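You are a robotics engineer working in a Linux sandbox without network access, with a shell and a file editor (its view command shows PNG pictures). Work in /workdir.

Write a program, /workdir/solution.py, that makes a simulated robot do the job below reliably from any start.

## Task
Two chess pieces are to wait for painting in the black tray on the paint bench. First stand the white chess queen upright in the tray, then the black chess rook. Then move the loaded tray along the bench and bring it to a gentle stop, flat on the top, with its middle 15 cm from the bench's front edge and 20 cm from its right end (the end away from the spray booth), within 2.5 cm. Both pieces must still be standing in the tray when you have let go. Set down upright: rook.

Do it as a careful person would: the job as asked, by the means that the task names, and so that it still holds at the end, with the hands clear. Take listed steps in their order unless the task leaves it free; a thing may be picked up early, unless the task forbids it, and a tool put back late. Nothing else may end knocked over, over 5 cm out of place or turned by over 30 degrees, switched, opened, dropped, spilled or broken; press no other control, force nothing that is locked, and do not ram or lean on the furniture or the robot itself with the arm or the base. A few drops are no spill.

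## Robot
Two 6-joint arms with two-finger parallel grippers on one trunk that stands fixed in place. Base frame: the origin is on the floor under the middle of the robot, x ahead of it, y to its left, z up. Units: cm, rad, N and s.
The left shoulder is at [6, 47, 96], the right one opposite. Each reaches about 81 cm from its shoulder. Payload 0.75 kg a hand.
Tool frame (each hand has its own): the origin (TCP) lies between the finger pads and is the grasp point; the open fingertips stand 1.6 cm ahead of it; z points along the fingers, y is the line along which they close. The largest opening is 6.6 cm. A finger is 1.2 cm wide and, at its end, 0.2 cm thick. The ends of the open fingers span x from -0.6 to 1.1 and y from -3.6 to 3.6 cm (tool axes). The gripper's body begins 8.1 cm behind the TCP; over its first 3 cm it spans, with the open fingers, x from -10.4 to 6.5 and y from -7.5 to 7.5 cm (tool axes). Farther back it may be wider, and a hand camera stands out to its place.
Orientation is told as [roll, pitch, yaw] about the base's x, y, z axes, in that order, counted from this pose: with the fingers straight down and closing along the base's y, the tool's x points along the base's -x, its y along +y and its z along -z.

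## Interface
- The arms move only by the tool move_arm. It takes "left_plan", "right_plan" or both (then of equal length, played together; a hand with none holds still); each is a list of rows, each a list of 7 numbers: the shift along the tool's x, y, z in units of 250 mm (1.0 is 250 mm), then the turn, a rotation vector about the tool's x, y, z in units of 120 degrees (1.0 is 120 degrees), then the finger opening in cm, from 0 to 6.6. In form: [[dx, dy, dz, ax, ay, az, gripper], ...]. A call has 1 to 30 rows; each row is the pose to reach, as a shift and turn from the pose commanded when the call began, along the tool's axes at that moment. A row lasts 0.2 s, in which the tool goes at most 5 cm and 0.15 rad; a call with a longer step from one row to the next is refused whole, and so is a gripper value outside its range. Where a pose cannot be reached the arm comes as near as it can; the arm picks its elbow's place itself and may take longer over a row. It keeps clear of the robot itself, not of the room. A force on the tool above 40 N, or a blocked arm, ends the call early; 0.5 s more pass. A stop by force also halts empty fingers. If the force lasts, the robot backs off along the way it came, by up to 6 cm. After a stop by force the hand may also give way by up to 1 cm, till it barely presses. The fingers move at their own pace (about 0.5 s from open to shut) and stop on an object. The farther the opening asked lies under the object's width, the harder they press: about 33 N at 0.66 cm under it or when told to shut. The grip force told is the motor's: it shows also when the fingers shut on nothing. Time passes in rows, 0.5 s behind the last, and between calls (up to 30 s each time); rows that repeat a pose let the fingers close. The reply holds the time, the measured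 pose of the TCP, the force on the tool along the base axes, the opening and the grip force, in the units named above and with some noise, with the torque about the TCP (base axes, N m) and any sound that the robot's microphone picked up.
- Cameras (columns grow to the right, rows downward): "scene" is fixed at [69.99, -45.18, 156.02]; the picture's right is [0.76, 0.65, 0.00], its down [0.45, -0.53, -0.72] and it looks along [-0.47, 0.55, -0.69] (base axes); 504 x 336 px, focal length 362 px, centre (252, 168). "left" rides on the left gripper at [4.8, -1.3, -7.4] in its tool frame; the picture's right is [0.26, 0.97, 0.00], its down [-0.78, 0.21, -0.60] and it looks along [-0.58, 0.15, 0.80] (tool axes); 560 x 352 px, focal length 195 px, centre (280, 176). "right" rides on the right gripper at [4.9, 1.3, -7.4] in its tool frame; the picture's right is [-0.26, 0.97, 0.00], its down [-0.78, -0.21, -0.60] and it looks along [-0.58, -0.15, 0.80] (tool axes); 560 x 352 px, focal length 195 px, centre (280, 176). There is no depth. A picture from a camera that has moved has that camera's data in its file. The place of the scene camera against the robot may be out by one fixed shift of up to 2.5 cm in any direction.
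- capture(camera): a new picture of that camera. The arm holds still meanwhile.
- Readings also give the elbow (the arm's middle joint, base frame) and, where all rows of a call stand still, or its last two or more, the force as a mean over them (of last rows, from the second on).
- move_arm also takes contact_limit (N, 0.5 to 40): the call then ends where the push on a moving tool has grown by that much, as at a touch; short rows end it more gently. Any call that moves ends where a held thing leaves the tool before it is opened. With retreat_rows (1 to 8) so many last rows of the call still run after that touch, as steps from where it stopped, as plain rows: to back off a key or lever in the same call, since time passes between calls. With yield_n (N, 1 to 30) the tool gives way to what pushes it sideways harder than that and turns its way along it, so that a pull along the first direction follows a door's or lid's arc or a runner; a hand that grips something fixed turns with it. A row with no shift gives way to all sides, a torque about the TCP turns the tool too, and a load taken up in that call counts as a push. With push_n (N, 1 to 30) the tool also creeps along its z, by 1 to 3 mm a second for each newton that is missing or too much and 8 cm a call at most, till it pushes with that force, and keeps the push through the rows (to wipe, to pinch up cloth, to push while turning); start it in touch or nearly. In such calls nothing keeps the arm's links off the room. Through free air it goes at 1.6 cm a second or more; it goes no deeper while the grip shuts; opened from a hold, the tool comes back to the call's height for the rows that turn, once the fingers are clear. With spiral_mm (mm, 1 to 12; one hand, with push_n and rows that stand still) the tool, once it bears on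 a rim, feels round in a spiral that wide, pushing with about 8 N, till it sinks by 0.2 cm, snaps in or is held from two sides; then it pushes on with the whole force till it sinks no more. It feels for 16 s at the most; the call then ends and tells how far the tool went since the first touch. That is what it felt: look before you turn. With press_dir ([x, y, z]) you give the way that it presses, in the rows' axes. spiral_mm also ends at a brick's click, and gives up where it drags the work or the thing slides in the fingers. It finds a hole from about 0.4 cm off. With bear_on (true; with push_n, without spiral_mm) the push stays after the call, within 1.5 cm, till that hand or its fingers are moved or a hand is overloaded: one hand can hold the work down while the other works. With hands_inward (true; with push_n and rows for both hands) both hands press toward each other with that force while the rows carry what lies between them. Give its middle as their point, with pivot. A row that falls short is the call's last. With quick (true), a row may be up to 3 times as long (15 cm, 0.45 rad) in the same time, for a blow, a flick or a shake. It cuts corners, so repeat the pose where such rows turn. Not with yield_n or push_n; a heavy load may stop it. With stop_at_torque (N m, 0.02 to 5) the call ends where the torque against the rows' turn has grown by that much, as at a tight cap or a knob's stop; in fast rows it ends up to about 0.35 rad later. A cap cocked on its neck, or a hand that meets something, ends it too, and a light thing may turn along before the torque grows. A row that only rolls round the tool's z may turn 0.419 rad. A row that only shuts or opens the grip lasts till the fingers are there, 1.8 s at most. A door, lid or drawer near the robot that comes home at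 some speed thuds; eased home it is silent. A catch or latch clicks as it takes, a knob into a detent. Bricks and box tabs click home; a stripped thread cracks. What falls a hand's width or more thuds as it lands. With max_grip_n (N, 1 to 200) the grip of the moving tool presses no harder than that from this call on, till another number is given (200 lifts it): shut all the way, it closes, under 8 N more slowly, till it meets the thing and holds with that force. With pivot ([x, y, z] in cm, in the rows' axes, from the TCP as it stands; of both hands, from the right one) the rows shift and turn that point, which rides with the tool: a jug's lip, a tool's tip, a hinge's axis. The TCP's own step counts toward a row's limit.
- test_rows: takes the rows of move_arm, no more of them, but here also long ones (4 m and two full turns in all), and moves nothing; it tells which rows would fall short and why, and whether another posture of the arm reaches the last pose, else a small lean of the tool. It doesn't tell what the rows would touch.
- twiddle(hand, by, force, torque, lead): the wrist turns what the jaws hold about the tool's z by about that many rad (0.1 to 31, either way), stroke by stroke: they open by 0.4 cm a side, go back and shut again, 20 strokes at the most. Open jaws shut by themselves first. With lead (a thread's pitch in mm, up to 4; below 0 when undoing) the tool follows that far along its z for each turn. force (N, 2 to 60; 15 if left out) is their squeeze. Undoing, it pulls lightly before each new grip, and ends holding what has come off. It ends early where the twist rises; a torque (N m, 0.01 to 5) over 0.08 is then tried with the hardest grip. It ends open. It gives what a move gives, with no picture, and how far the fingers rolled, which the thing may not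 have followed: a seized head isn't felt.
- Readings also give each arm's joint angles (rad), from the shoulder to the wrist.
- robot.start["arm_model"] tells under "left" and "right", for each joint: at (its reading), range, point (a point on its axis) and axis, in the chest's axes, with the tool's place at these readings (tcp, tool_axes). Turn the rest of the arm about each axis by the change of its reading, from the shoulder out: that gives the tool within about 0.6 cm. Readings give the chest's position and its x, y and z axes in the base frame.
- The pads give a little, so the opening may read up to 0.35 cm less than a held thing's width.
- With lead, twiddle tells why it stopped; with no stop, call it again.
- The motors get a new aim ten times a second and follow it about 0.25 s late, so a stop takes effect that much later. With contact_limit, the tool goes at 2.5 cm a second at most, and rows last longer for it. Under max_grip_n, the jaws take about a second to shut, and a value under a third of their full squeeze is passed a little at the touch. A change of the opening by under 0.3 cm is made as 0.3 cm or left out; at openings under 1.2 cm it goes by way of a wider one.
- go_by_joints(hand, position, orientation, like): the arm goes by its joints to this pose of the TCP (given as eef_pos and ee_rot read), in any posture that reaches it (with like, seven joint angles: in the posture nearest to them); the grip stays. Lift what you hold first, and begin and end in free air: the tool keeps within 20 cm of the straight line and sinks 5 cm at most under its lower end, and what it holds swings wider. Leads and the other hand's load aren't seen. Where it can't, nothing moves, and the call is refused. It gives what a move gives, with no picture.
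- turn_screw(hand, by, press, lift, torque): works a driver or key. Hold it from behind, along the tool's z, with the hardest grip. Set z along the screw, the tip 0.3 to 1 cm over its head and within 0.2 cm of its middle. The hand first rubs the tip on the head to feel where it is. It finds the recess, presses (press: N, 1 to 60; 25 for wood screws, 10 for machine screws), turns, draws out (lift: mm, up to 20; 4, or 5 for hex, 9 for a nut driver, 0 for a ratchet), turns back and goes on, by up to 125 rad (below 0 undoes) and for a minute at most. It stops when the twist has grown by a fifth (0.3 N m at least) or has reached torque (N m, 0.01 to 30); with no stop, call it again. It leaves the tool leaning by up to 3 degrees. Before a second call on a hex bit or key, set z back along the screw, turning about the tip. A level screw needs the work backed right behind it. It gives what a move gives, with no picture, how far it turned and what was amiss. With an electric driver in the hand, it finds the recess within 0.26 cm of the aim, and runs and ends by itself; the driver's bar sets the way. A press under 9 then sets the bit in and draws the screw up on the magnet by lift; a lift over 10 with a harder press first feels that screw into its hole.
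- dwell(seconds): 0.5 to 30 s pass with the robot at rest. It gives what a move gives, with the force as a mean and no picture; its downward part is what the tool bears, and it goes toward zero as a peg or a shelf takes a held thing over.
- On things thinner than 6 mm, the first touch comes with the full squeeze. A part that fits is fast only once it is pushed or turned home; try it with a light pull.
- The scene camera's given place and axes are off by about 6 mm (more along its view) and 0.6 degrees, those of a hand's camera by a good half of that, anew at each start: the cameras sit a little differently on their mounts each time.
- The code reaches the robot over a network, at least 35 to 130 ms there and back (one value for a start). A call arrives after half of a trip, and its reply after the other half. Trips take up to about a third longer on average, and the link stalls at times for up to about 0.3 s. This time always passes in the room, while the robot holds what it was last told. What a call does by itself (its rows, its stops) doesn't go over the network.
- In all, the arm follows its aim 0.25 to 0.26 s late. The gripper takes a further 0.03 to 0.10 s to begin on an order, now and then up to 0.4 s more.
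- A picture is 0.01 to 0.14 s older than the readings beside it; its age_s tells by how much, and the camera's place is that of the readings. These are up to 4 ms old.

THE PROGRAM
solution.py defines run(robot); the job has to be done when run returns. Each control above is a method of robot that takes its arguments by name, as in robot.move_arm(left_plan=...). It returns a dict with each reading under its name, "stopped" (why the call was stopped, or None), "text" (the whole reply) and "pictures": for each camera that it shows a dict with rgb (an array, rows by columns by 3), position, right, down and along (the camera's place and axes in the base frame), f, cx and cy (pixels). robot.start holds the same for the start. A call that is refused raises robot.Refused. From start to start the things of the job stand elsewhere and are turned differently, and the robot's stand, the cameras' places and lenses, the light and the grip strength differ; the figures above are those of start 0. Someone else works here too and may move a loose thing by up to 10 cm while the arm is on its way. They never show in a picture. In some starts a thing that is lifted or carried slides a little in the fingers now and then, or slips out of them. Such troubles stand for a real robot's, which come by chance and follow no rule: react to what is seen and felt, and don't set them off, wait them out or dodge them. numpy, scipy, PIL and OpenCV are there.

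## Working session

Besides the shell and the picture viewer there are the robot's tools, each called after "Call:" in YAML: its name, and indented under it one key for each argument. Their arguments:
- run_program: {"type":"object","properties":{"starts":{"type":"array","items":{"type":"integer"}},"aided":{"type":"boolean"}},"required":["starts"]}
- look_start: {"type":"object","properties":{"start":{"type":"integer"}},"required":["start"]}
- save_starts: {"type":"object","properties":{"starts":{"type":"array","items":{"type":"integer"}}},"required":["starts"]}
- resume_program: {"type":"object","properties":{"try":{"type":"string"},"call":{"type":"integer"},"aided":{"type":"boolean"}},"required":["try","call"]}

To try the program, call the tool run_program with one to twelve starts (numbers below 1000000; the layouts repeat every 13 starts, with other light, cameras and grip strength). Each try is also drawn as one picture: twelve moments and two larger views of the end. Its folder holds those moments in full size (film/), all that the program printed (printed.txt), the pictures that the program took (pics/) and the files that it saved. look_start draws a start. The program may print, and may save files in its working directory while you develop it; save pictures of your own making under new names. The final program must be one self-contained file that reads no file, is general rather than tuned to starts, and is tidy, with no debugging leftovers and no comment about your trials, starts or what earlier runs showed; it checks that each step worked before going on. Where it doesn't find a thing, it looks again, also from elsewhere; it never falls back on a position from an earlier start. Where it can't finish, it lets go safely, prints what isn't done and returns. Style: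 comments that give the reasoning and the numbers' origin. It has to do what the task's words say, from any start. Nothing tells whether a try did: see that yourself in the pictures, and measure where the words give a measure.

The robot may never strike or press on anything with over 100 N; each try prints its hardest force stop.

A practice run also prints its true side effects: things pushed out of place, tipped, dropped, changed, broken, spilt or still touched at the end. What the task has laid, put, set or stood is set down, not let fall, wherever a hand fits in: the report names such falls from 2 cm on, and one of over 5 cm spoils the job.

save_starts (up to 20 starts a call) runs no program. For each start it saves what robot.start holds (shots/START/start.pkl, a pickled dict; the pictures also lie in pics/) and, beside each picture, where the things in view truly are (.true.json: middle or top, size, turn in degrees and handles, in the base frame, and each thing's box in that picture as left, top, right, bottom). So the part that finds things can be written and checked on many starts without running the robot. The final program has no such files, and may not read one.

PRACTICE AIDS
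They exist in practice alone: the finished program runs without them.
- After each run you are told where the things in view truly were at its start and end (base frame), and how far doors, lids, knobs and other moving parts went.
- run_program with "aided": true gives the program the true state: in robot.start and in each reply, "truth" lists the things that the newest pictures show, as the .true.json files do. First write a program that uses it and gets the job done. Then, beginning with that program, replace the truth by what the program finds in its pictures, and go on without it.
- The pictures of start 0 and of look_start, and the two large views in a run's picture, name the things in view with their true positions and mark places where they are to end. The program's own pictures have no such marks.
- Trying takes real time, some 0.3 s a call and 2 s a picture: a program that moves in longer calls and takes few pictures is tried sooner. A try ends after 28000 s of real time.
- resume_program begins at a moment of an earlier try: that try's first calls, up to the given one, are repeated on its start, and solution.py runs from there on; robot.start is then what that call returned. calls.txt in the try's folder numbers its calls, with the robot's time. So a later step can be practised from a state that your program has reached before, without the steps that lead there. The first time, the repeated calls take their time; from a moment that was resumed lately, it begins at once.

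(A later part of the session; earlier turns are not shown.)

```bash
cd /workdir/dev; cat src/35_map.py src/40_things.py
```

```text
# ------------------------------------------------------------------------ the bench's map

CELL = 0.25
# All of the top that the arms can reach, and a hand's width more.
GRID = np.stack(np.meshgrid(np.arange(12, 88, CELL), np.arange(-48, 60, CELL), [TOP],
                            indexing="ij"), -1)[:, :, 0]
PATCH = 12    # cells from the middle of a patch of grain to its edge


def land(places, lines):
    """Where lines of sight from these places meet the bench top."""
    return (places + lines * (TOP - places[..., 2:]) / lines[..., 2:])[..., :2]


def footprint(view):
    """How many cm of the top one pixel spans at each cell, along the line of sight."""
    camera = view.camera()
    depth = (GRID - camera.place) @ camera.axes[:, 2]
    return np.where(depth > 1, depth ** 2 / (view.focal * (camera.place[2] - TOP)), np.inf)


def grain(view, on_top):
    """The wood's fine pattern as seen from straight above, and how well each cell is seen."""
    pixels, span = view.project(GRID), footprint(view)
    clean = cv2.morphologyEx(view.wood, cv2.MORPH_CLOSE, np.ones((3, 3))) * view.free
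    clean = cv2.erode(clean, np.ones((5, 5)), borderValue=0)
    seen = ((sample(clean, pixels) > 0.9) & (span < 0.9) & on_top).astype(np.float32)
    shade = np.log(view.light + 0.03)
    shade = np.where(span < 0.15, sample(blurred(shade, 1.2), pixels), sample(shade, pixels))
    # Shadows are wider than 1.2 cm, and the seams would outweigh the grain if not clipped.
    fine, wide = (blurred(shade * seen, cm / CELL) / (blurred(seen, cm / CELL) + 1e-4)
                  for cm in (0.25, 1.2))
    return np.clip(fine - wide, -0.08, 0.08) * seen, seen


def likeness(one, other, reach):
    """Patches of one grain picture, each with its correlation at every shift in the other."""
    wide, wide_seen = (np.pad(image, reach) for image in other)
    size = 2 * PATCH + 1
    shared = cv2.blur(one[1] * other[1], (size, size))[PATCH:-PATCH:PATCH, PATCH:-PATCH:PATCH]
    noise = size ** 2 * 0.003 ** 2
    for row, column in np.argwhere(shared > 0.45) * PATCH:
        patch, seen = (image[row:row + size, column:column + size] for image in one)
        window = np.s_[row:row + size + 2 * reach, column:column + size + 2 * reach]
        product, power, own_power = (cv2.matchTemplate(a, b, cv2.TM_CCORR) for a, b in (
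            (wide[window], patch), (wide[window] ** 2, seen), (wide_seen[window], patch ** 2)))
        yield (GRID[row + PATCH, column + PATCH],
               product / np.sqrt((np.abs(power) + noise) * (np.abs(own_power) + noise)))


def matches(one, other, reach):
    """Places of the same grain in both, and weights that are weak along the fibres."""
    for place, table in likeness(one, other, reach):
        row, column = np.unravel_index(table.argmax(), table.shape)
        if table.max() < 0.6 or not (0 < row < 2 * reach and 0 < column < 2 * reach):
            continue
        near = table[row - 1:row + 2, column - 1:column + 2].astype(float)
        slope = np.array([near[2, 1] - near[0, 1], near[1, 2] - near[1, 0]]) / 2
        skew = (near[0, 2] + near[2, 0] - near[0, 0] - near[2, 2]) / 4
        bend = np.array([[2 * near[1, 1] - near[2, 1] - near[0, 1], skew],
                         [skew, 2 * near[1, 1] - near[1, 2] - near[1, 0]]])
        sharpness, ways = np.linalg.eigh(bend)
        if sharpness[0] > 1e-3:
            shift = np.array([row, column]) - reach + np.linalg.solve(bend, slope)
            weight = (ways * np.sqrt(sharpness / (1.02 - table.max()))).T * 2.5 / CELL
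            yield place, place + np.r_[shift * CELL, 0], weight


def errors_spread(degrees, cm):
    return np.repeat([degrees * DEG, cm], 3)


class GrainMap:
    """The wood grain of the bench top, against which pictures are located."""

    def __init__(self):
        self.on_top = np.ones(GRID.shape[:2], bool)
        self.clear()

    def clear(self):
        self.total, self.weight = np.zeros((2, *GRID.shape[:2]), np.float32)

    def add(self, view):
        pattern, seen = grain(view, self.on_top)
        weight = seen / (footprint(view).clip(0.2, 1) ** 2).astype(np.float32)
        self.total += pattern * weight
        self.weight += weight

    def picture(self):
        return self.total / (self.weight + 1e-6), (self.weight > 0).astype(np.float32)

    def backdrop(self, view):
        """The pixels that have the top behind them; against wall or floor no outline is sure."""
        camera = view.camera()
        pixels = np.dstack(np.indices(view.free.shape)[::-1])[::4, ::4] + 1.5
        lines = view.rays(pixels) @ camera.axes.T
        lines[..., 2] = np.minimum(lines[..., 2], -0.01)
        top = cv2.dilate(self.on_top.astype(np.float32), np.ones((7, 7)))
        return cv2.resize(sample(top, cells_of(land(camera.place, lines))), view.free.shape[::-1])

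    def search(self, view, spread):
        """Bring a view's pose near to the true one, from as far off as `spread`."""
        reach = 24
        found = list(likeness(grain(view, self.on_top), self.picture(), reach))
        if len(found) < 4:
            return
        places, tables = map(np.array, zip(*found))
        tables = np.pad(np.maximum(tables, 0) ** 2, ((0, 0), (1, 1), (1, 1)))
        eye, hand = view.camera().place, view.read.changed(view.error).place

        def score(changes):
            turns = turn(changes[:, :3])
            eyes = hand + changes[:, 3:] + turns @ (eye - hand)
            landed = land(eyes[:, None], (places - eye) @ turns.transpose(0, 2, 1))
            cells = np.rint((landed - places[:, :2]) / CELL).astype(int) + reach + 1
            rows, columns = np.moveaxis(cells.clip(0, 2 * reach + 2), -1, 0)
            return tables[np.arange(len(places)), rows, columns].mean(1)

        change = climb(score, spread, 8000)[0]
        view.error = view.read.change_to(view.read.changed(view.error).changed(change))

    def locate(self, view):
        """Set a view's true pose; returns whether enough of the grain agrees on it."""
        expected = view.error
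        # The readings' error changes by up to some 2 degrees and 0.5 cm with the posture.
        spread = errors_spread(2.0, 0.5)
        self.search(view, spread)
        for reach in (6, 3):
            found = list(matches(grain(view, self.on_top), self.picture(), reach))
            if len(found) < 6:
                view.error = expected
                return False
            here, there, weights = map(np.array, zip(*found))
            rays = view.rays(view.project(here))

            def misfit(error):
                camera = view.read.changed(error) @ view.arm.mount
                miss = land(camera.place, rays @ camera.axes.T) - there[:, :2]
                return np.r_[(weights @ miss[..., None]).ravel(), (error - expected) / spread * 2]

            fit = least_squares(misfit, view.error, x_scale=spread, loss="cauchy", f_scale=1.5)
            view.error = fit.x
        view.agree = np.sum(np.linalg.norm(fit.fun[:-6].reshape(-1, 2), axis=1) < 2)
        if view.agree < 6:
            view.error = expected
        return view.agree >= 6

    def adjust(self, views, reach):
        """Fit all poses at once to the grain that the views share, and draw the map anew.

        The readings give the scale and the frame: an arm's error stays within about 0.7
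        degrees and 0.15 cm while the hand keeps its direction, and is itself some degrees
        and some mm (in height, also whatever the top differs from TOP).
        """
        grains = [grain(view, self.on_top) for view in views]
        found = [(i, j, views[i].rays(views[i].project(here)),
                  views[j].rays(views[j].project(there)), weight)
                 for i, j in itertools.combinations(range(len(views)), 2)
                 for here, there, weight in matches(grains[i], grains[j], reach)]
        if len(found) < 10 * len(views):
            raise Trouble("the pictures of the bench top do not fit together")
        first, second, first_rays, second_rays, weights = map(np.array, zip(*found))
        sides = np.array([view.arm.side for view in views])
        heights = np.array([view.camera().place[2] - TOP for view in views])
        own_spread = np.r_[[4 * DEG] * 3, 0.5, 0.5, 2.0]

        def misfit(flat, trust):
            errors = flat.reshape(-1, 6)
            cameras = [v.read.changed(e) @ v.arm.mount for v, e in zip(views, errors)]
            places, axes = np.array([c.place for c in cameras]), np.array([c.axes for c in cameras])
            miss = np.subtract(*(land(places[k], (axes[k] @ rays[..., None])[..., 0])
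                                 for k, rays in ((first, first_rays), (second, second_rays))))
            # Counted at the first scale, or a smaller map would seem to fit better.
            miss *= heights.mean() / (places[:, 2] - TOP).mean()
            parts = [(trust * (weights @ miss[..., None])[..., 0]).ravel()]
            for side in set(sides):
                mean = errors[sides == side].mean(0)
                parts += [((errors[sides == side] - mean) / errors_spread(0.7, 0.15)).ravel(),
                          mean / own_spread]
            return np.concatenate(parts)

        flat = np.concatenate([view.error for view in views])
        for _ in range(4):
            miss = misfit(flat, 1.0)[:2 * len(found)].reshape(-1, 2)
            trust = (1 + (miss ** 2).sum(1, keepdims=True) / 2) ** -0.5
            flat = least_squares(misfit, flat, args=(trust,), max_nfev=3,
                                 x_scale=np.tile(own_spread, len(views))).x
        self.clear()
        for view, error in zip(views, flat.reshape(-1, 6)):
            view.error = error
            self.add(view)

    def build(self, views):
        """Join the views one by one, those of one arm starting from its last error."""
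        for last, view in zip([None] + views, views):
            known = last is not None and last.arm is view.arm
            if known:
                view.error = last.error
            self.search(view, errors_spread(2.0, 0.7) if known else errors_spread(4.5, 1.3))
            self.add(view)
        for reach in (8, 4):
            self.adjust(views, reach)


def overhead(views, image_of, height=0.0):
    """What each view shows at this height over each cell, and how much each one counts."""
    values, weights = [], []
    for view in views:
        pixels = view.project(GRID + height * UP)
        values.append(sample(image_of(view), pixels))
        weights.append((sample(view.free, pixels) > 0.9) / footprint(view).clip(0.15))
    return np.array(values), np.array(weights)


def cells_of(points):
    """Column and row in the map's pictures."""
    return (points[..., 1::-1] - GRID[0, 0, 1::-1]) / CELL


def find_edge(views, way, middle):
    """The top's edge across x (way 0) or y (way 1), as a point and the direction inward.

    A view counts only where it looks out over the edge, for the bench's faces are wood too.
    """
    values, weights = overhead(views, lambda view: view.cues["top"])
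    eyes = np.array([view.camera().place[way] for view in views])
    weights = weights ** 2 * (GRID[..., way] < eyes[:, None, None] - 1)
    top = ((values * weights).sum(0) / (weights.sum(0) + 1e-6)).astype(np.float32)
    seen = cv2.erode(weights.any(0).astype(np.float32), np.ones((3, 3)), borderValue=0)
    heading, along = way * np.pi / 2, np.arange(-35, 35, 0.5)[:, None]
    for spread, depths in (([4 * DEG, 10.0], (0.5, 1.5, 3.0)), ([DEG, 0.5], (0.25, 0.6))):
        def score(changes):
            inward = (turn(changes[:, :1] * UP) @ level(heading))[:, None]
            line = middle + changes[:, 1, None, None] * inward + along * np.cross(UP, inward)
            sides = [cells_of(line + np.multiply.outer([depth, -depth], inward)) for depth in depths]
            return np.mean([(sample(top, inner) - sample(top, outer)) * sample(seen, inner)
                            * sample(seen, outer) for inner, outer in sides], 0).sum(1) * 0.5

        (angle, shift), length = climb(score, np.array(spread), 3000)
        heading += angle
        middle = middle + shift * level(heading)
    if length < 5:    # cm of edge, if it had full contrast
        raise Trouble("an edge of the bench is not to be seen")
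    return middle, level(heading)


def find_corner(views):
    """The top's front right corner, with x across the bench and y along it."""
    # The search begins where the edges of a bench that suits the arms' reach would be.
    front, across = find_edge(views, 0, np.array([30.0, 5.0, TOP]))
    end, along = find_edge(views, 1, np.array([55.0, -25.0, TOP]))
    if abs(across @ along) > np.sin(4 * DEG):
        raise Trouble("the edges found do not make a square corner")
    place = np.linalg.solve([across, along, UP], [across @ front, along @ end, TOP])
    return Pose(place, turn(bearing(across + np.cross(along, UP)) * UP))


# ------------------------------------------------------------------------------ things

TRAY_LENGTH, TRAY_WIDTH, TRAY_HEIGHT = 16.0, 11.0, 3.0
TRAY_CORNER, TRAY_WALL, TRAY_FLOOR = 2.75, 0.5, 0.4
# Height and radius along each piece, measured from its outline.
QUEEN_PROFILE = [(0, 1.3), (0.33, 1.3), (0.8, 0.86), (2.5, 0.5), (2.6, 0.87), (2.9, 0.52),
                 (5.0, 1.0), (5.2, 0.42), (5.8, 0.18)]
ROOK_PROFILE = [(0, 1.3), (0.3, 1.3), (0.75, 0.88), (2.42, 0.5), (2.52, 0.85), (2.8, 0.52),
                (3.45, 0.92), (4.6, 0.92)]
ROUND = np.array([level(angle) for angle in np.arange(40) * 9 * DEG])


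def turned_rings(profile):
    heights, radii = np.array(profile).T
    steps = np.union1d(heights, np.arange(0, heights[-1], 0.2))
    return np.interp(steps, heights, radii)[:, None, None] * ROUND + steps[:, None, None] * UP


def tray_rings():
    """A box with round corners; its x is across the tray and its y along it."""
    half = np.array([TRAY_WIDTH / 2 - TRAY_CORNER, TRAY_LENGTH / 2 - TRAY_CORNER, 0])
    around = np.array([level(angle) for angle in np.arange(120) * 3 * DEG]) * [6, 8, 0]
    core = np.clip(around, -half, half)
    rim = core + TRAY_CORNER * (around - core) / np.linalg.norm(around - core, axis=1)[:, None]
    return rim + np.linspace(0, TRAY_HEIGHT, 9)[:, None, None] * UP


def outline(eye, rings):
    """Points of a solid that make its outline from this eye, and their directions outward."""
    ahead = rings.mean((0, 1)) - eye
    ahead /= np.linalg.norm(ahead)
    across = np.linalg.svd(ahead[None])[2][1:]
    flat = (rings - eye) @ across.T / ((rings - eye) @ ahead).clip(0.5)[..., None]
    flat = (flat - flat.min((0, 1))) * 190 / np.ptp(flat, axis=(0, 1)).max() + 5
    canvas = np.zeros((200, 200), np.uint8)
    fill_slices(canvas, flat, 1)
    border = cv2.findContours(canvas, cv2.RETR_EXTERNAL, cv2.CHAIN_APPROX_NONE)[0][0][:, 0]
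    run = (np.roll(border, -4, 0) - np.roll(border, 4, 0))[::8]
    outward = run[:, ::-1] * [-1, 1] / np.linalg.norm(run, axis=1, keepdims=True).clip(1)
    nearest = cKDTree(flat.reshape(-1, 2)).query(border[::8])[1]
    return rings.reshape(-1, 3)[nearest], outward @ across


class Thing:
    """A solid made of rings, with its origin in the middle of its underside."""

    def __init__(self, name, cue, rings):
        self.name, self.cue, self.rings = name, cue, rings
        self.height = rings[-1, 0, 2]
        self.pose = None

    def edges(self, eye, pose):
        """Points on its edges, their directions outward, and how many make the outline."""
        points, outward = outline(eye, pose(self.rings))
        return points, outward, len(points)

    def fit(self, frees, cue, pose, spread, axes):
        """Move the solid until its edges lie on those of the cue in the views.

        `frees` holds each view's usable pixels; `spread` tells how far the solid may be turned
        about and shifted along `axes`. Returns the pose, the mean contrast along the outline,
        and how many whole outlines were in sight.
        """
        for share, steps in ((1.0, (0.2, 0.55)), (0.25, (0.1, 0.25)), (0.08, (0.1, 0.25))):
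            middle, sights = pose(self.height / 2 * UP), []
            for view, free in frees.items():
                camera = view.camera()
                points, outward, length = self.edges(camera.place, pose)
                # A step of under a pixel and a half would be lost in the blur.
                least = 1.5 * np.linalg.norm(middle - camera.place) / view.focal
                widths = np.array(steps) * max(1, least / steps[0])
                probes = points + np.multiply.outer(np.r_[-widths, widths], outward)
                if sample(free, view.project(probes, camera)).any():
                    sights.append((view, camera, probes.reshape(-1, 3) - middle, length))
            if not sights:
                return pose, 0.0, 0.0

            def measure(changes):
                turns, shifts = turn(changes[:, :3] @ axes.T), middle + changes[:, 3:] @ axes.T
                total = shown = 0
                for view, camera, probes, length in sights:
                    points = probes @ turns.transpose(0, 2, 1) + shifts[:, None]
                    pixels = view.project(points, camera).reshape(len(changes), 4, -1, 2)
                    values, seen = sample(view.cues[cue], pixels), sample(frees[view], pixels).min(1)
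                    fall = (values[:, :2] - values[:, 2:]).mean(1)
                    if cue == "shade":
                        # Black on black is darker here and brighter there, but not by chance
                        # the same way over five points in a row.
                        fall = np.abs(uniform_filter1d(fall.clip(-1, 1), 5, mode="wrap"))
                    total = total + (fall * seen).sum(1) / length
                    shown = shown + seen[:, :length].mean(1)
                return total, shown

            change = climb(lambda changes: measure(changes)[0], spread * share, 400, 6)[0]
            turning = turn(axes @ change[:3])
            pose = Pose(middle + axes @ change[3:] + turning @ (pose.place - middle),
                        turning @ pose.axes)
        (total,), (shown,) = measure(change[None])
        return pose, total / max(shown, 0.2), shown


class Tray(Thing):
    def __init__(self):
        super().__init__("tray", "dark", tray_rings())

    def edges(self, eye, pose):
        """A wall seen at a slant mirrors the wood; the black then begins at its rim instead."""
        points, outward, length = super().edges(eye, pose)
        rim, rim_outward = outline(eye, pose(self.rings[[-1, -1]]))
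        near = cKDTree(points).query(rim)[0] > 1.0
        return np.vstack([points, rim[near]]), np.vstack([outward, rim_outward[near]]), length


class Piece(Thing):
    """A chess piece; `head` is the height of the middle of its head, where it is gripped."""

    def __init__(self, name, cue, profile, head):
        super().__init__(name, cue, turned_rings(profile))
        self.head, self.foot_radius = head, profile[0][1]

    def tilt(self):
        return np.arccos(self.pose.axes[2, 2].clip(-1, 1))

    def lying(self, middle, direction):
        """The pose in which it rests on the rims of foot and head, around this point."""
        axes = turn(direction * UP) @ turn([0, 95 * DEG, 0])    # the head is the thinner end
        return Pose(middle - self.height / 2 * level(direction) + self.foot_radius * UP, axes)


def on_bench_spread(degrees, cm):
    return np.array([0, 0, degrees * DEG, cm, cm, 0])


def blobs(views, cue, height, size, on_top, count):
    """The likeliest places of a thing this many cm across, seen alike by all views."""
    values, weights = overhead(views, lambda view: view.cues[cue], height)
    weights = np.minimum(weights, 3)
    agreed = np.exp((np.log(values + 0.1) * weights).sum(0) / (weights.sum(0) + 1e-6)) - 0.1
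    seen = weights.any(0) & on_top
    inner, outer = (blurred(agreed * seen, cm / CELL) / (blurred(seen, cm / CELL) + 0.05)
                    for cm in (size / 4, size))
    peaks = (inner - outer) * seen
    places = []
    for _ in range(count):
        places.append(GRID[np.unravel_index(peaks.argmax(), peaks.shape)])
        peaks[np.linalg.norm(GRID - places[-1], axis=-1) < size] = -1
    return places
```

```bash
cd /workdir/dev; cat src/50_arm.py src/60_room.py src/70_scene.py
```

```text
# -------------------------------------------------------------------------------- arms

# Friction holds each joint this far behind its command (half of the dead band that shows
# between commands and readings), from the shoulder out.
FRICTION_LAG = np.array([0.12, 1.0, 0.5, 0.15, 0.25, 0.15]) * DEG
ROW_TIME, MOST_ROWS = 0.2, 30
WIDE_OPEN = 6.6


class Link:
    """The robot and its newest readings."""

    def __init__(self, robot):
        self.robot, self.readings = robot, robot.start

    def call(self, control, **arguments):
        try:
            self.readings = getattr(self.robot, control)(**arguments)
        except self.robot.Refused as refusal:
            raise Trouble(f"the robot refused a move ({refusal})") from refusal
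        return self.readings


class Arm:
    """One arm, moved in terms of where its hand truly is."""

    def __init__(self, link, name):
        self.link, self.name = link, name
        self.side = 1 if name == "left" else -1
        start = link.robot.start
        model = start["arm_model"][name]
        chest = Pose(start["chest position"], orthonormal(np.array(start["chest axes"]).T))
        self.used = [i for i, (low, high) in enumerate(model["range"]) if high > low]
        self.at, self.limits, points, axes = (
            np.array(model[key])[self.used] for key in ("at", "range", "point", "axis"))
        self.pivots = chest(points)
        self.spins = axes @ chest.axes.T / np.linalg.norm(axes, axis=1, keepdims=True)
        self.tool = chest @ Pose(model["tcp"], orthonormal(np.array(model["tool_axes"]).T))
        self.shoulder = self.pivots[1]
        self.hand_length = np.linalg.norm(self.tool.place - self.pivots[4])
        self.upper_arm, self.forearm = np.linalg.norm(
            self.pivots[[2, 4]] - self.pivots[[1, 2]], axis=1)
        picture = start["pictures"][name]
        self.mount = self.told_mount = self.read().inverse() @ camera_pose(picture)
        self.error = np.zeros(6)    # from the pose as read to the true one
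        self.lag = np.zeros(6)      # by how much each joint's command leads it now
        self.opening = WIDE_OPEN

    def read(self):
        readings = self.link.readings
        axes = Rotation.from_euler("xyz", readings[self.name + "_ee_rot"]).as_matrix()
        return Pose(readings[self.name + "_eef_pos"], axes @ FINGERS_DOWN)

    def pose(self):
        return self.read().changed(self.error)

    def width(self):
        return self.link.readings[self.name + "_width"]

    def joints(self):
        return np.array(self.link.readings[self.name + "_joint angles"])[self.used]

    def forward(self, joints):
        """The tool's pose, and each joint's pivot and axis."""
        frame, pivots, spins = Pose(np.zeros(3)), [], []
        for pivot, spin, axes in zip(self.pivots, self.spins,
                                     turn(self.spins * (joints - self.at)[:, None])):
            pivots.append(frame(pivot))
            spins.append(frame.axes @ spin)
            frame = frame @ Pose(pivot - axes @ pivot, axes)
        return frame @ self.tool, np.array(pivots), np.array(spins)

    def solve(self, target, joints):
        """Joint angles for a pose as read, by damped least squares from the given ones."""
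        weights = np.repeat([self.hand_length, 1.0], 3)
        for _ in range(40):
            tool, pivots, spins = self.forward(joints)
            miss = tool.change_to(target) * weights
            if np.linalg.norm(miss) < 0.002:
                break
            rate = np.hstack([spins, np.cross(spins, tool.place - pivots)]) * weights
            joints = joints + np.clip(
                np.linalg.solve(rate @ rate.T + 0.1 * np.eye(6), rate @ miss), -0.3, 0.3)
        return joints

    def strain(self, pose):
        """How near a pose is to the arm's limits: 0 at ease, 1 at the most that is asked."""
        span = pose(-self.hand_length * UP) - self.shoulder
        length, facing = np.linalg.norm(span), bearing(span)
        # The last 2.5 cm of stretch take so much torque that the force reading nears its stop.
        stretch = 1 - (self.upper_arm + self.forearm - 2.5 - length) / 5
        if stretch > 1 or length < 25:
            return np.inf
        slope = np.arcsin(span[2] / length) - np.arccos(
            (length ** 2 + self.forearm ** 2 - self.upper_arm ** 2) / (2 * length * self.forearm))
        bend = np.arccos((level(facing) * np.cos(slope) + UP * np.sin(slope)) @ pose.axes[:, 2])
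        twist = abs(wrap(bearing(pose.axes[:, 1]) - np.pi / 2 - facing))
        return max(0, stretch, 1 - (self.limits[4, 1] - 0.12 - bend) / 0.3, twist / (100 * DEG))

    def play(self, poses, **options):
        """One call through these true poses; returns why it stopped, or None.

        A joint that turns round has to cross its dead band first, which would drop or raise
        the hand by up to 2 cm. So each row's command leads each joint by its friction lag.
        """
        behind = turned_at = joints = self.solve(self.read(), self.joints())
        lag, rows = self.lag, []
        origin = self.forward(joints + lag)[0].inverse()
        for pose in poses:
            joints = self.solve(pose.changed(-self.error), joints)
            moving = np.abs(joints - behind) > 0.04 * DEG    # less is lost in the readings
            turned_at = np.where(moving & ((joints - behind) * lag < 0), behind, turned_at)
            lag = np.where(moving, np.sign(joints - behind) * FRICTION_LAG, lag)
            behind = np.where(moving, joints, behind)
            step = origin @ self.forward(joints + lag)[0]
            row = [*step.place / 25, *turn_vector(step.axes) / (120 * DEG), self.opening]
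            rows.append([float(value) for value in row])
        stopped = self.link.call("move_arm", **{self.name + "_plan": rows}, **options)["stopped"]
        reached = self.solve(self.read(), self.joints())
        followed = (reached - turned_at) * np.sign(lag) > 0.1 * DEG
        stuck_lag = np.clip(joints + lag - reached, -FRICTION_LAG, FRICTION_LAG)
        # A stop takes the command back to about where the hand is.
        self.lag = np.zeros(6) if stopped else np.where(followed, lag, stuck_lag)
        return stopped

    def glide(self, target, speed=8.0, **options):
        """A straight move that starts and ends softly; returns why it stopped, or None."""
        start = self.pose()
        change = start.change_to(target)
        # 0.3 rad/s on average leaves room for the lag within a row's 0.15 rad.
        seconds = max(np.linalg.norm(change[3:]) / speed, np.linalg.norm(change[:3]) / 0.28)
        count = max(2, int(np.ceil(seconds / ROW_TIME)) + 1)
        if count > MOST_ROWS:
            return (self.glide(start.toward(target, 0.5), speed, **options)
                    or self.glide(target, speed, **options))
        shares = np.arange(1, count + 1) / count
        return self.play([start.toward(target, s * s * (3 - 2 * s)) for s in shares], **options)

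    def go(self, target, speed=8.0, within=None):
        """Move through free air, and mend what friction leaves, down to `within`."""
        for _ in range(3):
            stopped = self.glide(target, speed)
            if stopped:
                raise Trouble(f"the {self.name} arm was stopped: {stopped}")
            if within is None or np.linalg.norm(self.pose().place - target.place) < within:
                break

    def set_jaws(self, opening, **options):
        self.opening = float(opening)
        rows = [[0.0] * 6 + [self.opening]] * 3
        self.link.call("move_arm", **{self.name + "_plan": rows}, **options)



# ------------------------------------------------------------------------ room to move in

def hand_points(width):
    """Points on the fingers and on the front of the gripper's body, in tool axes."""
    back = np.arange(0, 8, 0.6)[:, None]
    near, far = TIP_NEAR + back * EDGE_NEAR, TIP_FAR + back * EDGE_FAR
    edges = np.vstack([near, far, near * [1, 0, 1], far * [1, 0, 1] + near * [0, 1, 0]])
    body = np.array(list(itertools.product(
        np.linspace(-10.4, 6.5, 12), np.linspace(-7.5, 7.5, 11), (-8.1, -11.0))))
    return np.vstack([on_finger(edges, -1, width), on_finger(edges, 1, width), body])


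def solid_points(thing):
    """Points on a thing's surface; for the tray, on its walls alone."""
    return thing.rings[::2, ::2].reshape(-1, 3)


def clutter(views, on_top, things):
    """Points in whatever else stands on the bench: where no view sees wood through it."""
    solid, points = on_top.copy(), []
    frees = {view: view.uncovered(things, 9) for view in views}
    for height in np.arange(0.5, 12, 0.75):
        wood, weights = overhead(views, lambda view: view.wood, height)
        shown = overhead(views, frees.get, height)[0] > 0.5
        solid &= (shown & (weights > 0)).any(0) & ~((wood > 0.5) & (weights > 0)).any(0)
        # Specks under a cm across are stains and seams.
        solid = cv2.morphologyEx(solid.astype(np.uint8), cv2.MORPH_OPEN, np.ones((4, 4))) > 0
        points.append(GRID[::2, ::2][solid[::2, ::2]] + height * UP)
    return np.vstack(points)


class Room:
    """What a hand, and what it holds, has to keep away from."""

    def __init__(self, clutter_points, things):
        points = [clutter_points, [[0, 0, 0]]] + [t.pose(solid_points(t)) for t in things]
        self.tree = cKDTree(np.vstack(points))

    def gaps(self, poses, points):
        """The least distance that these points of the hand keep in each pose, up to 3 cm."""
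        placed = np.array([pose(points) for pose in poses])
        return self.tree.query(placed, distance_upper_bound=3.0)[0].min(1).clip(0, 3)


# ------------------------------------------------------------------------------- the scene

# Along a true outline the cue falls by 0.6 to 0.9; along stains and shadows by under 0.3.
GOOD_CONTRAST = 0.45
GOAL = np.array([15.0, 20.0, 0.0])    # from the front edge and the right end, as the task says
SLOT = 2.6    # the pieces stand this far from the tray's middle: 2.6 cm apart, 3.6 from the walls


class Scene:
    """What is known of the bench and of the things on it."""

    def __init__(self):
        self.map = GrainMap()
        self.tray = Tray()
        self.queen = Piece("queen", "white", QUEEN_PROFILE, 4.5)
        self.rook = Piece("rook", "dark", ROOK_PROFILE, 4.0)
        self.things = [self.tray, self.queen, self.rook]
        self.corner, self.clutter = None, None

    def chart(self, views):
        self.map.build(views)
        self.corner = find_corner(views)
        self.map.on_top = self.inside_edges(GRID) > 0.75
        self.map.adjust(views, 3)
        self.corner = find_corner(views)

    def inside_edges(self, points):
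        """How far points are from the nearer of the front edge and the right end."""
        return self.corner.inverse()(points)[..., :2].min(-1)

    def inside_tray(self, point):
        """How far a point is inside the tray's walls; below 0 outside them."""
        across, along = np.abs(self.tray.pose.inverse()(point)[:2])
        return min(TRAY_WIDTH / 2 - across, TRAY_LENGTH / 2 - along) - TRAY_WALL

    def floor_under(self, point):
        return np.array([point[0], point[1], TOP + TRAY_FLOOR * (self.inside_tray(point) > 0)])

    def stands_in_tray(self, piece):
        """Upright, with a finger's width between its foot and the walls."""
        return piece.tilt() < 10 * DEG and self.inside_tray(piece.pose.place) > 2.5

    def tray_miss(self):
        return (self.corner(GOAL) - self.tray.pose.place) * [1, 1, 0]

    def others(self, *but):
        return [thing for thing in self.things if thing not in but and thing.pose is not None]

    def room(self, *but):
        return Room(self.clutter, self.others(*but))

    def slots(self, piece):
        """Places in the tray that leave the fingers room beside the other piece."""
        other = self.rook if piece is self.queen else self.queen
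        shares = [(0, -1), (0, 1), (0.5, -1.4), (-0.5, -1.4), (0.5, 1.4), (-0.5, 1.4)]
        places = [self.tray.pose([SLOT * x, SLOT * y, TRAY_FLOOR]) for x, y in shares]
        return [p for p in places if np.linalg.norm(p - other.pose(UP)) > 4.2][:2]

    def free_places(self, piece, badness, count=4):
        """The best places on the bare bench, 4 cm from all else and 6 cm from its edges."""
        places = GRID[::8, ::8].reshape(-1, 3)
        places = places[self.inside_edges(places) > 6]
        gaps = self.room(piece).tree.query(places + UP, distance_upper_bound=9)[0]
        places = [p for p in places[gaps > 5.3] if self.inside_tray(p) < 0]
        return sorted(places, key=badness)[:count]

    def fit(self, thing, views, pose, spread, axes=np.eye(3)):
        """An outline fit: the pose, its mark, and how much of the outline was in sight."""
        cue, hiding = thing.cue, self.others(thing) if thing.cue == "dark" else []
        if thing is self.rook and self.inside_tray(pose(2 * UP)) > 0:
            cue, hiding = "shade", self.others(thing, self.tray)
        frees = {view: view.uncovered(hiding, 5) * self.map.backdrop(view) for view in views}
        pose, contrast, shown = thing.fit(frees, cue, pose, spread, axes)
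        return pose, contrast * min(1, shown / 0.25), shown

    def follow(self, thing, views, cm=0.6):
        """Measure a thing anew near its last place: True if there, None if out of sight."""
        upright = thing is not self.tray and thing.tilt() < 10 * DEG
        pose, mark, shown = self.fit(thing, views, thing.pose,
                                     on_bench_spread(0 if upright else 4, cm))
        note(f"follow {thing.name} {(pose.place - thing.pose.place)[:2]} {mark:.2f} shown {shown:.2f}")
        if mark > GOOD_CONTRAST:
            thing.pose = pose
            return True
        return False if shown > 0.4 else None

    def find_tray(self, views):
        places = blobs(views, "dark", 2.0, 12.0, self.map.on_top, 2)
        fits = [self.fit(self.tray, views, Pose(p, turn(angle * DEG * UP)), on_bench_spread(25, 2))
                for p in places for angle in (-60, 0, 60)]
        pose, mark, _ = max(fits, key=lambda fit: fit[1])
        return Pose(pose.place, turn(wrap(bearing(pose.axes[:, 0]), np.pi) * UP)), mark

    def find_piece(self, piece, views):
        places = [self.floor_under(p) for p in blobs(views, piece.cue, 1.2, 3.0, self.map.on_top, 4)]
        places = [p for p in places if piece is self.queen or p[2] == TOP] or places
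        fits = [self.fit(piece, views, Pose(p), on_bench_spread(0, 1.2)) for p in places]
        return max(fits, key=lambda fit: fit[1])[:2]

    def find(self, thing, views):
        """Search the whole top; returns whether the thing was found."""
        pose, mark = self.find_tray(views) if thing is self.tray else self.find_piece(thing, views)
        note(f"find {thing.name} {pose.place} {mark:.2f}")
        if mark > GOOD_CONTRAST:
            thing.pose = pose
        return mark > GOOD_CONTRAST
```

```bash
cd /workdir/dev; cat src/75_plan.py src/80_job.py; cat rec.py lib.py sh.py ev.py
```

```text
# -------------------------------------------------------------------------------- planning

PAD = np.array([0.22, 0.0, 0.0])    # the middle of the pads, in tool axes
LOOK_BACK = 7.0       # the hand comes and goes along its fingers, from this far back
PIECE_OPENING = 4.6   # 1.3 cm to spare on each side of a head, and slim enough between pieces
WALL_OPENING = 2.8
CARRY_HEIGHT = TRAY_HEIGHT + 1.2
LEAST_GAP = 0.6
LEANS = np.arange(5, 60, 10) * DEG


def backed(hand, distance=LOOK_BACK):
    return hand.shifted(-distance * hand.axes[:, 2])


def lean_of(hand):
    return np.arctan2(-hand.axes[2, 0], -hand.axes[2, 2])


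def cheapest(options):
    """The rest of the option whose first entry is least, after that cost."""
    return min(options, key=lambda option: option[0], default=(np.inf, None))


def cost_of(arm, room, hand, width, lift=CARRY_HEIGHT):
    """How awkward it is to work in this pose and to come and go; infinite if it can't be done."""
    poses = [hand, backed(hand, LOOK_BACK / 2), backed(hand), hand.shifted(lift * UP)]
    strain = max(arm.strain(pose) for pose in poses)
    if strain > 1:
        return np.inf
    points = hand_points(width)
    gap = room.gaps(poses, points).min()
    if gap < LEAST_GAP or hand(points[points[:, 2] < -4])[:, 2].min() < TOP + 1:
        return np.inf
    # At 25 degrees of lean the camera sees a piece from the side, and the body is still high.
    off = abs(lean_of(hand) / DEG - 25)
    return strain ** 2 + (3 - gap) ** 2 / 3 + (off / 40) ** 2 + (off / 27) ** 6


def grips(piece, lean):
    """Poses of a hand with this lean that have the piece's head between the pads."""
    head = piece.pose(piece.head * UP)
    for heading in np.arange(24) * 15 * DEG:
        axes = hand_axes(heading, lean)
        yield Pose(head - axes @ PAD, axes)


def plan_put(arm, room, hold, places):
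    """The cost and the hand's pose for standing the held piece at one of the places."""
    hands = [(0.3 * rank, Pose(place, turn(spin * 15 * DEG * UP)) @ hold.inverse())
             for rank, place in enumerate(places) for spin in range(24)]
    return cheapest((extra + cost_of(arm, room, hand, PIECE_OPENING), hand) for extra, hand in hands)


def plan_move(arms, room, piece, places):
    """The cost, and the easiest arm and grip with which to stand a piece at one of the places."""
    plans = []
    for arm, lean in itertools.product(arms, LEANS):
        cost, pick = cheapest((cost_of(arm, room, hand, PIECE_OPENING), hand)
                              for hand in grips(piece, lean))
        if cost < np.inf:
            cost += plan_put(arm, room, pick.inverse() @ piece.pose, places)[0]
            plans.append((cost, (arm, pick)))
    return cheapest(plans)


def plan_slide(arms, scene, way):
    """The cost, and the easiest arm and pinch on the middle of a wall to slide the tray so."""
    tray, plans = scene.tray.pose, []
    with_pieces, without = scene.room(scene.tray), scene.room(*scene.things)
    for arm, quarter, side, lean in itertools.product(arms, range(4), (-1, 1), LEANS[:-1]):
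        axes = hand_axes(quarter * np.pi / 2, lean)
        wall = side * axes[:, 1] * (np.array([TRAY_WIDTH, TRAY_LENGTH, 0]) - TRAY_WALL) / 2
        # The tips go 1.7 cm down the wall, which leaves 0.9 cm over the tray's floor.
        tips = wall + (TRAY_HEIGHT - 1.7 + 0.5 * np.sin(lean)) * UP
        pinch = tray @ Pose(tips - axes @ (TIP_NEAR + TIP_FAR) / 2, axes)
        cost = (cost_of(arm, with_pieces, pinch, WALL_OPENING, 0)
                + cost_of(arm, without, pinch.shifted(way), WALL_OPENING, 0))
        # Off the line of the tray's middle, the drag would twist the wall in the pads.
        lever = abs(np.cross(tray.axes @ wall, way)[2]) / np.linalg.norm(way)
        plans.append((cost + lever / 8, (arm, pinch)))
    return cheapest(plans)


def plan_path(arm, room, end, points, lifts, allowed=lambda place: True):
    """Waypoints to a pose: the straight way, or a higher one, or one round a corner."""
    start, plans = arm.pose(), []
    aside = np.cross(UP, level(bearing(end.place - start.place)))
    for lift, swerve in itertools.product(lifts, (0, -4, 4, -8, 8, -13, 13)):
        way = [start, start.shifted(lift * UP),
               start.toward(end, 0.5).shifted(lift * UP + swerve * aside),
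               end.shifted(lift * UP), end]
        poses = [a.toward(b, share) for a, b in zip(way, way[1:])
                 for share in np.arange(0, 1, 1 / np.linalg.norm(b.place - a.place).clip(1))]
        if swerve == lift == 0 or (allowed(way[2]) and max(map(arm.strain, poses[1:])) < np.inf):
            # Each cm of the way counts by how near it comes to anything.
            cost = np.sum((3 - room.gaps(poses, points)) ** 4) / 20 + 0.7 * lift + 0.1 * abs(swerve)
            plans.append((cost, list(itertools.compress(way[1:], [lift, swerve, lift, True]))))
    return cheapest(plans)[1]


# --------------------------------------------------------------------------------- the job

# Where the left hand takes its first pictures (x, y, height over the top, heading in degrees);
# the right hand mirrors them. They overlap, and the last two look out over the bench's edges.
SURVEY = [(24, 28, 21, -35), (27, 12, 20, -35), (41, 14, 17, -35), (45, 20, 17, -80)]
PARK = (22, 36, 20, -35)
GRIP_FORCE = 20.0


class Job:
    def __init__(self, robot):
        self.robot, self.link = robot, Link(robot)
        self.arms = [Arm(self.link, name) for name in ("left", "right")]
        self.scene = Scene()

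    # Looking

    @staticmethod
    def station(arm, x, y, height, heading):
        return Pose([x, arm.side * y, TOP + height], hand_axes(arm.side * heading * DEG, 10 * DEG))

    def picture(self, arm):
        return View(self.robot.capture(camera=arm.name)["pictures"][arm.name], arm)

    def look(self, arm):
        """A picture, which also tells where the hand truly is."""
        view = self.picture(arm).classify()
        if self.scene.map.locate(view):
            if view.agree < 25 or np.linalg.norm((view.error - arm.error)[3:]) > 0.5: note(f"look {arm.name} agree {view.agree} d {(view.error - arm.error)[:3] / DEG} {(view.error - arm.error)[3:]}")
            arm.error = view.error
        else:
            note("look not located")
        return view

    def survey(self):
        views = []
        for arm in self.arms:
            hand = arm.pose()
            arm.set_jaws(WIDE_OPEN)
            arm.go(Pose([PARK[0], hand.place[1], TOP + PARK[2]], hand.axes), 15)
            arm.go(self.station(arm, *PARK), 15)
        for arm in self.arms:
            own = []
            for station in SURVEY:
                arm.go(self.station(arm, *station), 15)
                own.append(self.picture(arm))
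            arm.go(self.station(arm, *PARK), 15)
            calibrate_mount(arm, own)
            views += [view.classify() for view in own]
        self.scene.chart(views)
        for view in views[::-1]:
            view.arm.error = view.error
        for thing in self.scene.things:
            if not self.scene.find(thing, views):
                raise Trouble(f"the {thing.name} is not to be seen")
        self.scene.clutter = clutter(views, self.scene.map.on_top, self.scene.things)
        note(f"corner {self.scene.corner.place} {bearing(self.scene.corner.axes[:, 0]) / DEG:.1f}")

    def look_around(self):
        views = []
        for arm in self.arms:
            for station in SURVEY:
                self.travel(arm, self.station(arm, *station))
                arm.set_jaws(WIDE_OPEN)
                views.append(self.look(arm))
        for thing in self.scene.things:
            if not self.scene.follow(thing, views) and not self.scene.find(thing, views):
                raise Trouble(f"the {thing.name} is not to be seen")
        self.scene.clutter = clutter(views, self.scene.map.on_top, self.scene.things)

    def expect(self, thing, view, cm=0.6):
        if not self.scene.follow(thing, [view], cm):
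            raise Trouble(f"the {thing.name} is not where it was")

    # Moving

    def travel(self, arm, target):
        """Take the empty hand to a pose, with the other one out of the way."""
        other = self.arms[arm is self.arms[0]]
        for mover, end in ((other, self.station(other, *PARK)), (arm, target)):
            if mover is arm or np.linalg.norm(other.pose().place - end.place) > 5:
                for pose in plan_path(mover, self.scene.room(), end, hand_points(mover.opening),
                                      (0, 2, 4, 7)):
                    mover.go(pose, 12)

    def touch_down(self, arm, hand):
        """Lower the hand to where what it holds should touch, and on until it is held up."""
        target = hand.shifted(-0.5 * UP)
        for _ in range(3):
            stopped = arm.glide(target, 1.5, contact_limit=30)
            short = arm.pose().place[2] - target.place[2]
            note(f"touch {arm.pose().place - hand.place} short {short:.2f} F {self.link.readings[arm.name + '_force']} w {arm.width()} {stopped}")
            if stopped or short > 0.25:
                return
            target = target.shifted(-0.4 * UP)

    def move_piece(self, piece, arm, pick, places_now):
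        scene = self.scene
        note(f"plan {piece.name} {arm.name} lean {lean_of(pick) / DEG:.0f} head {bearing(pick.axes[:, 1]) / DEG - 90:.0f} strain {arm.strain(pick):.2f}")
        hold = pick.inverse() @ piece.pose
        self.travel(arm, backed(pick))
        arm.set_jaws(PIECE_OPENING)
        self.expect(piece, self.look(arm))
        arm.go(piece.pose @ hold.inverse(), 6, 0.25)
        self.expect(piece, self.look(arm), 0.3)
        note(f"at pick {arm.pose().place - (piece.pose @ hold.inverse()).place} F {self.link.readings[arm.name + '_force']}")
        hold = arm.pose().inverse() @ piece.pose
        hold.place[1] -= hold(piece.head * UP)[1]
        arm.set_jaws(0, max_grip_n=GRIP_FORCE)
        if not 1.2 < arm.width() < 2.4:
            raise Trouble(f"the jaws shut to {arm.width()} cm on the {piece.name}")
        arm.go(arm.pose().shifted(CARRY_HEIGHT * UP), 5, 0.3)
        view = self.look(arm)
        pose, mark, _ = scene.fit(piece, [view], arm.pose() @ hold, np.array([3 * DEG, 8 * DEG, 0, .4, .1, .4]), arm.pose().axes)
        change = (arm.pose() @ hold).change_to(pose)
        note(f"in hand {change[:3] / DEG} {change[3:]} {mark:.2f} width {arm.width()}")
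        room = scene.room(piece)
        put = plan_put(arm, room, hold, places_now())[1]
        above = put.shifted((TOP + CARRY_HEIGHT - put(hold.place)[2]) * UP)
        points = np.vstack([hand_points(arm.width()), hold(solid_points(piece))])
        for pose in plan_path(arm, room, above, points, (0, 2.5),
                              lambda hand: scene.inside_edges(hand.place) > 5):
            arm.go(pose, 7)
        view = self.look(arm)
        piece.pose = arm.pose() @ hold
        if scene.follow(scene.tray, [view]) is False:
            raise Trouble("the tray has gone")
        put = min((Pose(place, (put @ hold).axes) @ hold.inverse() for place in places_now()),
                  key=lambda hand: np.linalg.norm(hand.place - put.place))
        arm.go(put.shifted(1.3 * UP), 4)
        note(f"above {arm.pose().place - put.place} F {self.link.readings[arm.name + '_force']} w {arm.width()} strain {arm.strain(put):.2f}")
        self.touch_down(arm, put)
        piece.pose = Pose(scene.floor_under(arm.pose()(hold.place)))
        arm.set_jaws(PIECE_OPENING)
        arm.go(backed(arm.pose()), 6)
        self.expect(piece, self.look(arm))

    def bring(self, piece):
        """One move of the piece toward standing in the tray."""
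        scene, room = self.scene, self.scene.room(piece)
        cost, plan = plan_move(self.arms, room, piece, scene.slots(piece))
        note(f"direct cost {cost:.2f}")
        if cost > 2.5:
            places = scene.free_places(piece, lambda place: max(
                np.linalg.norm(place - arm.shoulder) for arm in self.arms))
            relay_cost, relay = plan_move(self.arms, room, piece, places)
            note(f"relay cost {relay_cost:.2f} {places[0]}")
            if relay_cost + 1.5 < cost:
                return self.move_piece(piece, *relay, lambda: places)
        if cost == np.inf:
            raise Trouble(f"no hand can get at the {piece.name}")
        self.move_piece(piece, *plan, lambda: scene.slots(piece))

    def slide_tray(self):
        scene, tray = self.scene, self.scene.tray
        for share in (1, 0.75, 0.5, 0.25):
            way = scene.tray_miss() * share
            cost, (arm, pinch) = plan_slide(self.arms, scene, way)
            if cost < np.inf:
                break
        else:
            raise Trouble("no hand can get at the tray")
        note(f"slide {arm.name} share {share} cost {cost:.2f} lean {lean_of(pinch) / DEG:.0f} head {bearing(pinch.axes[:, 1]) / DEG - 90:.0f} at {pinch.place - tray.pose.place}")
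        end, hold = tray.pose.shifted(way), pinch.inverse() @ tray.pose
        self.travel(arm, backed(pinch))
        arm.set_jaws(WALL_OPENING)
        self.expect(tray, self.look(arm))
        arm.go(tray.pose @ hold.inverse(), 5, 0.25)
        self.expect(tray, self.look(arm), 0.3)
        note(f"at pinch {arm.pose().place - (tray.pose @ hold.inverse()).place}")
        arm.set_jaws(0, max_grip_n=GRIP_FORCE)
        note(f"width {arm.width()}")
        if not 0.15 < arm.width() < 1.1:
            raise Trouble(f"the jaws shut to {arm.width()} cm on the tray's wall")
        hold = arm.pose().inverse() @ tray.pose
        riders = {thing: arm.pose().inverse() @ thing.pose for thing in scene.things}
        points = np.vstack([hand_points(arm.width()), hold(solid_points(tray))])
        for pose in plan_path(arm, scene.room(*scene.things), end @ hold.inverse(), points, (0,),
                              lambda hand: scene.inside_edges(hand(points)).min() > 0):
            arm.go(pose, 4)
        view = self.look(arm)
        for thing, place in riders.items():
            thing.pose = arm.pose() @ place
        note(f"slid {arm.pose().place - (end @ hold.inverse()).place} F {self.link.readings[arm.name + '_force']} w {arm.width()}")
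        scene.follow(tray, [view])
        self.touch_down(arm, end @ hold.inverse())
        for thing, place in riders.items():
            pose = arm.pose() @ place
            thing.pose = Pose(scene.floor_under(pose.place) if thing is not tray else pose.place * [1, 1, 0] + TOP * UP, turn(bearing(pose.axes[:, 0]) * UP))
        arm.set_jaws(WALL_OPENING)
        arm.go(backed(arm.pose()), 5)
        view = self.look(arm)
        for thing in scene.things:
            scene.follow(thing, [view])

    def work(self):
        scene = self.scene
        for _ in range(6):
            try:
                if not scene.stands_in_tray(scene.queen):
                    self.bring(scene.queen)
                elif not scene.stands_in_tray(scene.rook):
                    self.bring(scene.rook)
                elif np.linalg.norm(scene.tray_miss()) > 1.0:
                    self.slide_tray()
                else:
                    break
            except Trouble as trouble:
                note(f"TROUBLE {trouble}")
                for arm in self.arms:
                    self.look(arm)
                    arm.set_jaws(PIECE_OPENING)
                    if arm.pose().place[2] < TOP + 12:
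                        arm.go(backed(arm.pose()), 5)
                        self.look(arm)
                self.look_around()


def run(robot):
    job = Job(robot)
    job.survey()
    job.work()
    for arm in job.arms:
        job.travel(arm, job.station(arm, *PARK))


# ---- dev only: record every reply
import pickle as _pickle
np.set_printoptions(linewidth=200,suppress=True,precision=2)
_rec=None
def note(text):
    t=f'[{len(_rec.log)-1}] {text}'; open('notes.txt','a').write(t+'\n')
    if text.startswith('TROUBLE'): print(t[:150])
class _Rec:
    def __init__(s,robot): s._r=robot; s.start=robot.start; s.Refused=robot.Refused; s.log=[('start',{},robot.start)]
    def __getattr__(s,n):
        f=getattr(s._r,n)
        def g(**k):
            r=f(**k); s.log.append((n,k,r)); return r
        return g
_run=run
def run(robot):
    global _rec
    _rec=r=_Rec(robot)
    try: _run(r)
    finally: _pickle.dump(r.log,open('log.pkl','wb'))
import glob,pickle,sys,types,time,json
sys.path.insert(0,'/workdir/dev')
for _f in sorted(glob.glob('/workdir/dev/src/*.py')): exec(compile(open(_f).read(),_f,'exec'))
from mont import mont
np.set_printoptions(linewidth=200,suppress=True,precision=2)
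def log(run): return pickle.load(open(f'/workdir/runs/{run}/log.pkl','rb'))
class Fake:
    class Refused(Exception): pass
    def __init__(s,L): s.start=L[0][2]
def replay(run):
    """yield (link, arms, list of (index, view)) of a logged run"""
    L=log(run); link=Link(Fake(L)); arms={n:Arm(link,n) for n in ('left','right')}; V=[]
    for i,(n,k,r) in enumerate(L):
        if 'left_width' in r: link.readings=r
        for c,p in (r.get('pictures') or {}).items():
            if c in arms:
                v=View(p,arms[c]); v.index=i; v.raw=p['rgb']; v.truth={t['name']:t for t in r.get('truth',[])}; V.append(v)
    return L,link,arms,V
def u8(a): return (np.clip(a,0,1)*255).astype('u1')
note=print
def restore(run,upto=10**9):
    """survey + locate every later view; cached"""
    import os
    L,link,arms,V=replay(run); V=[v for v in V if 0<v.index<=upto]; S=V[:2*len(SURVEY)]
    for a in arms.values(): calibrate_mount(a,[v for v in S if v.arm is a])
    for v in V: v.classify()
    sc=Scene(); f=f'/tmp/rest_{run}.pkl'
    if os.path.exists(f):
        E,sc.corner=pickle.load(open(f,'rb')); sc.corner=Pose(*sc.corner); sc.map.on_top=sc.inside_edges(GRID)>0.75
        for v,e in zip(V,E): v.error=e
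        for v in S: sc.map.add(v)
    else:
        sc.chart(S); last={v.arm:v.error for v in S[::-1]}
        for v in V[len(S):]:
            v.error=last[v.arm]; sc.map.locate(v); last[v.arm]=v.error
        pickle.dump(([v.error for v in V],(sc.corner.place,sc.corner.axes)),open(f,'wb'))
    return L,sc,{v.index:v for v in V},S
def draw(v,th,pose,o=None,col=(255,0,255),z=1):
    o=cv2.resize(v.raw,None,fx=z,fy=z,interpolation=cv2.INTER_CUBIC) if o is None else o
    p,n=outline(v.camera().place,pose(th.rings))
    for q in v.project(p):
        if np.abs(q).max()<2000: cv2.circle(o,tuple(np.rint((q+.5)*z-.5).astype(int)),0 if z==1 else 1,col,-1)
    return o
import sys,glob,numpy as np
from PIL import Image
from mont import mont
run=sys.argv[1]; lo=int(sys.argv[2]); hi=int(sys.argv[3])
fs=[f for f in sorted(glob.glob(f'/workdir/runs/{run}/pics/*.png')) if lo<=int(f.split('/')[-1].split('_')[0])<=hi]
mont([np.array(Image.open(f).convert('RGB')) for f in fs],3,'/workdir/dev/m1.png',[f.split('/')[-1] for f in fs])
"""summarise runs from the truth in their logs"""
import sys,glob,pickle,numpy as np,re
def ev(d,verbose=False):
    L=pickle.load(open(d+'/log.pkl','rb')); last={}; ev=[]
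    for i,(n,k,r) in enumerate(L):
        if r.get('stopped'): ev.append(f'[{i}] STOP {r["stopped"][:90]}')
        if n not in('capture','start'): continue
        for t in r.get('truth',[]):
            nm=t['name']
            if 'centre' in t and nm in last:
                dd=np.array(t['centre'])-last[nm]['centre']
                if (np.linalg.norm(dd)>0.45 or abs(t.get('tilt',0)-last[nm].get('tilt',0))>2) and (verbose or nm not in('printed queen','printed rook','resin vat') or t.get('tilt',0)>4): ev.append(f'[{i}] {nm} -> {t["centre"]} tilt {t.get("tilt")}')
            last[nm]=t
    print(d.split('/')[-1],len(L),'; '.join(ev))
if __name__=='__main__':
    for d in sorted(glob.glob(f'/workdir/runs/{sys.argv[1]}*')): ev(d,len(sys.argv)>2)
```

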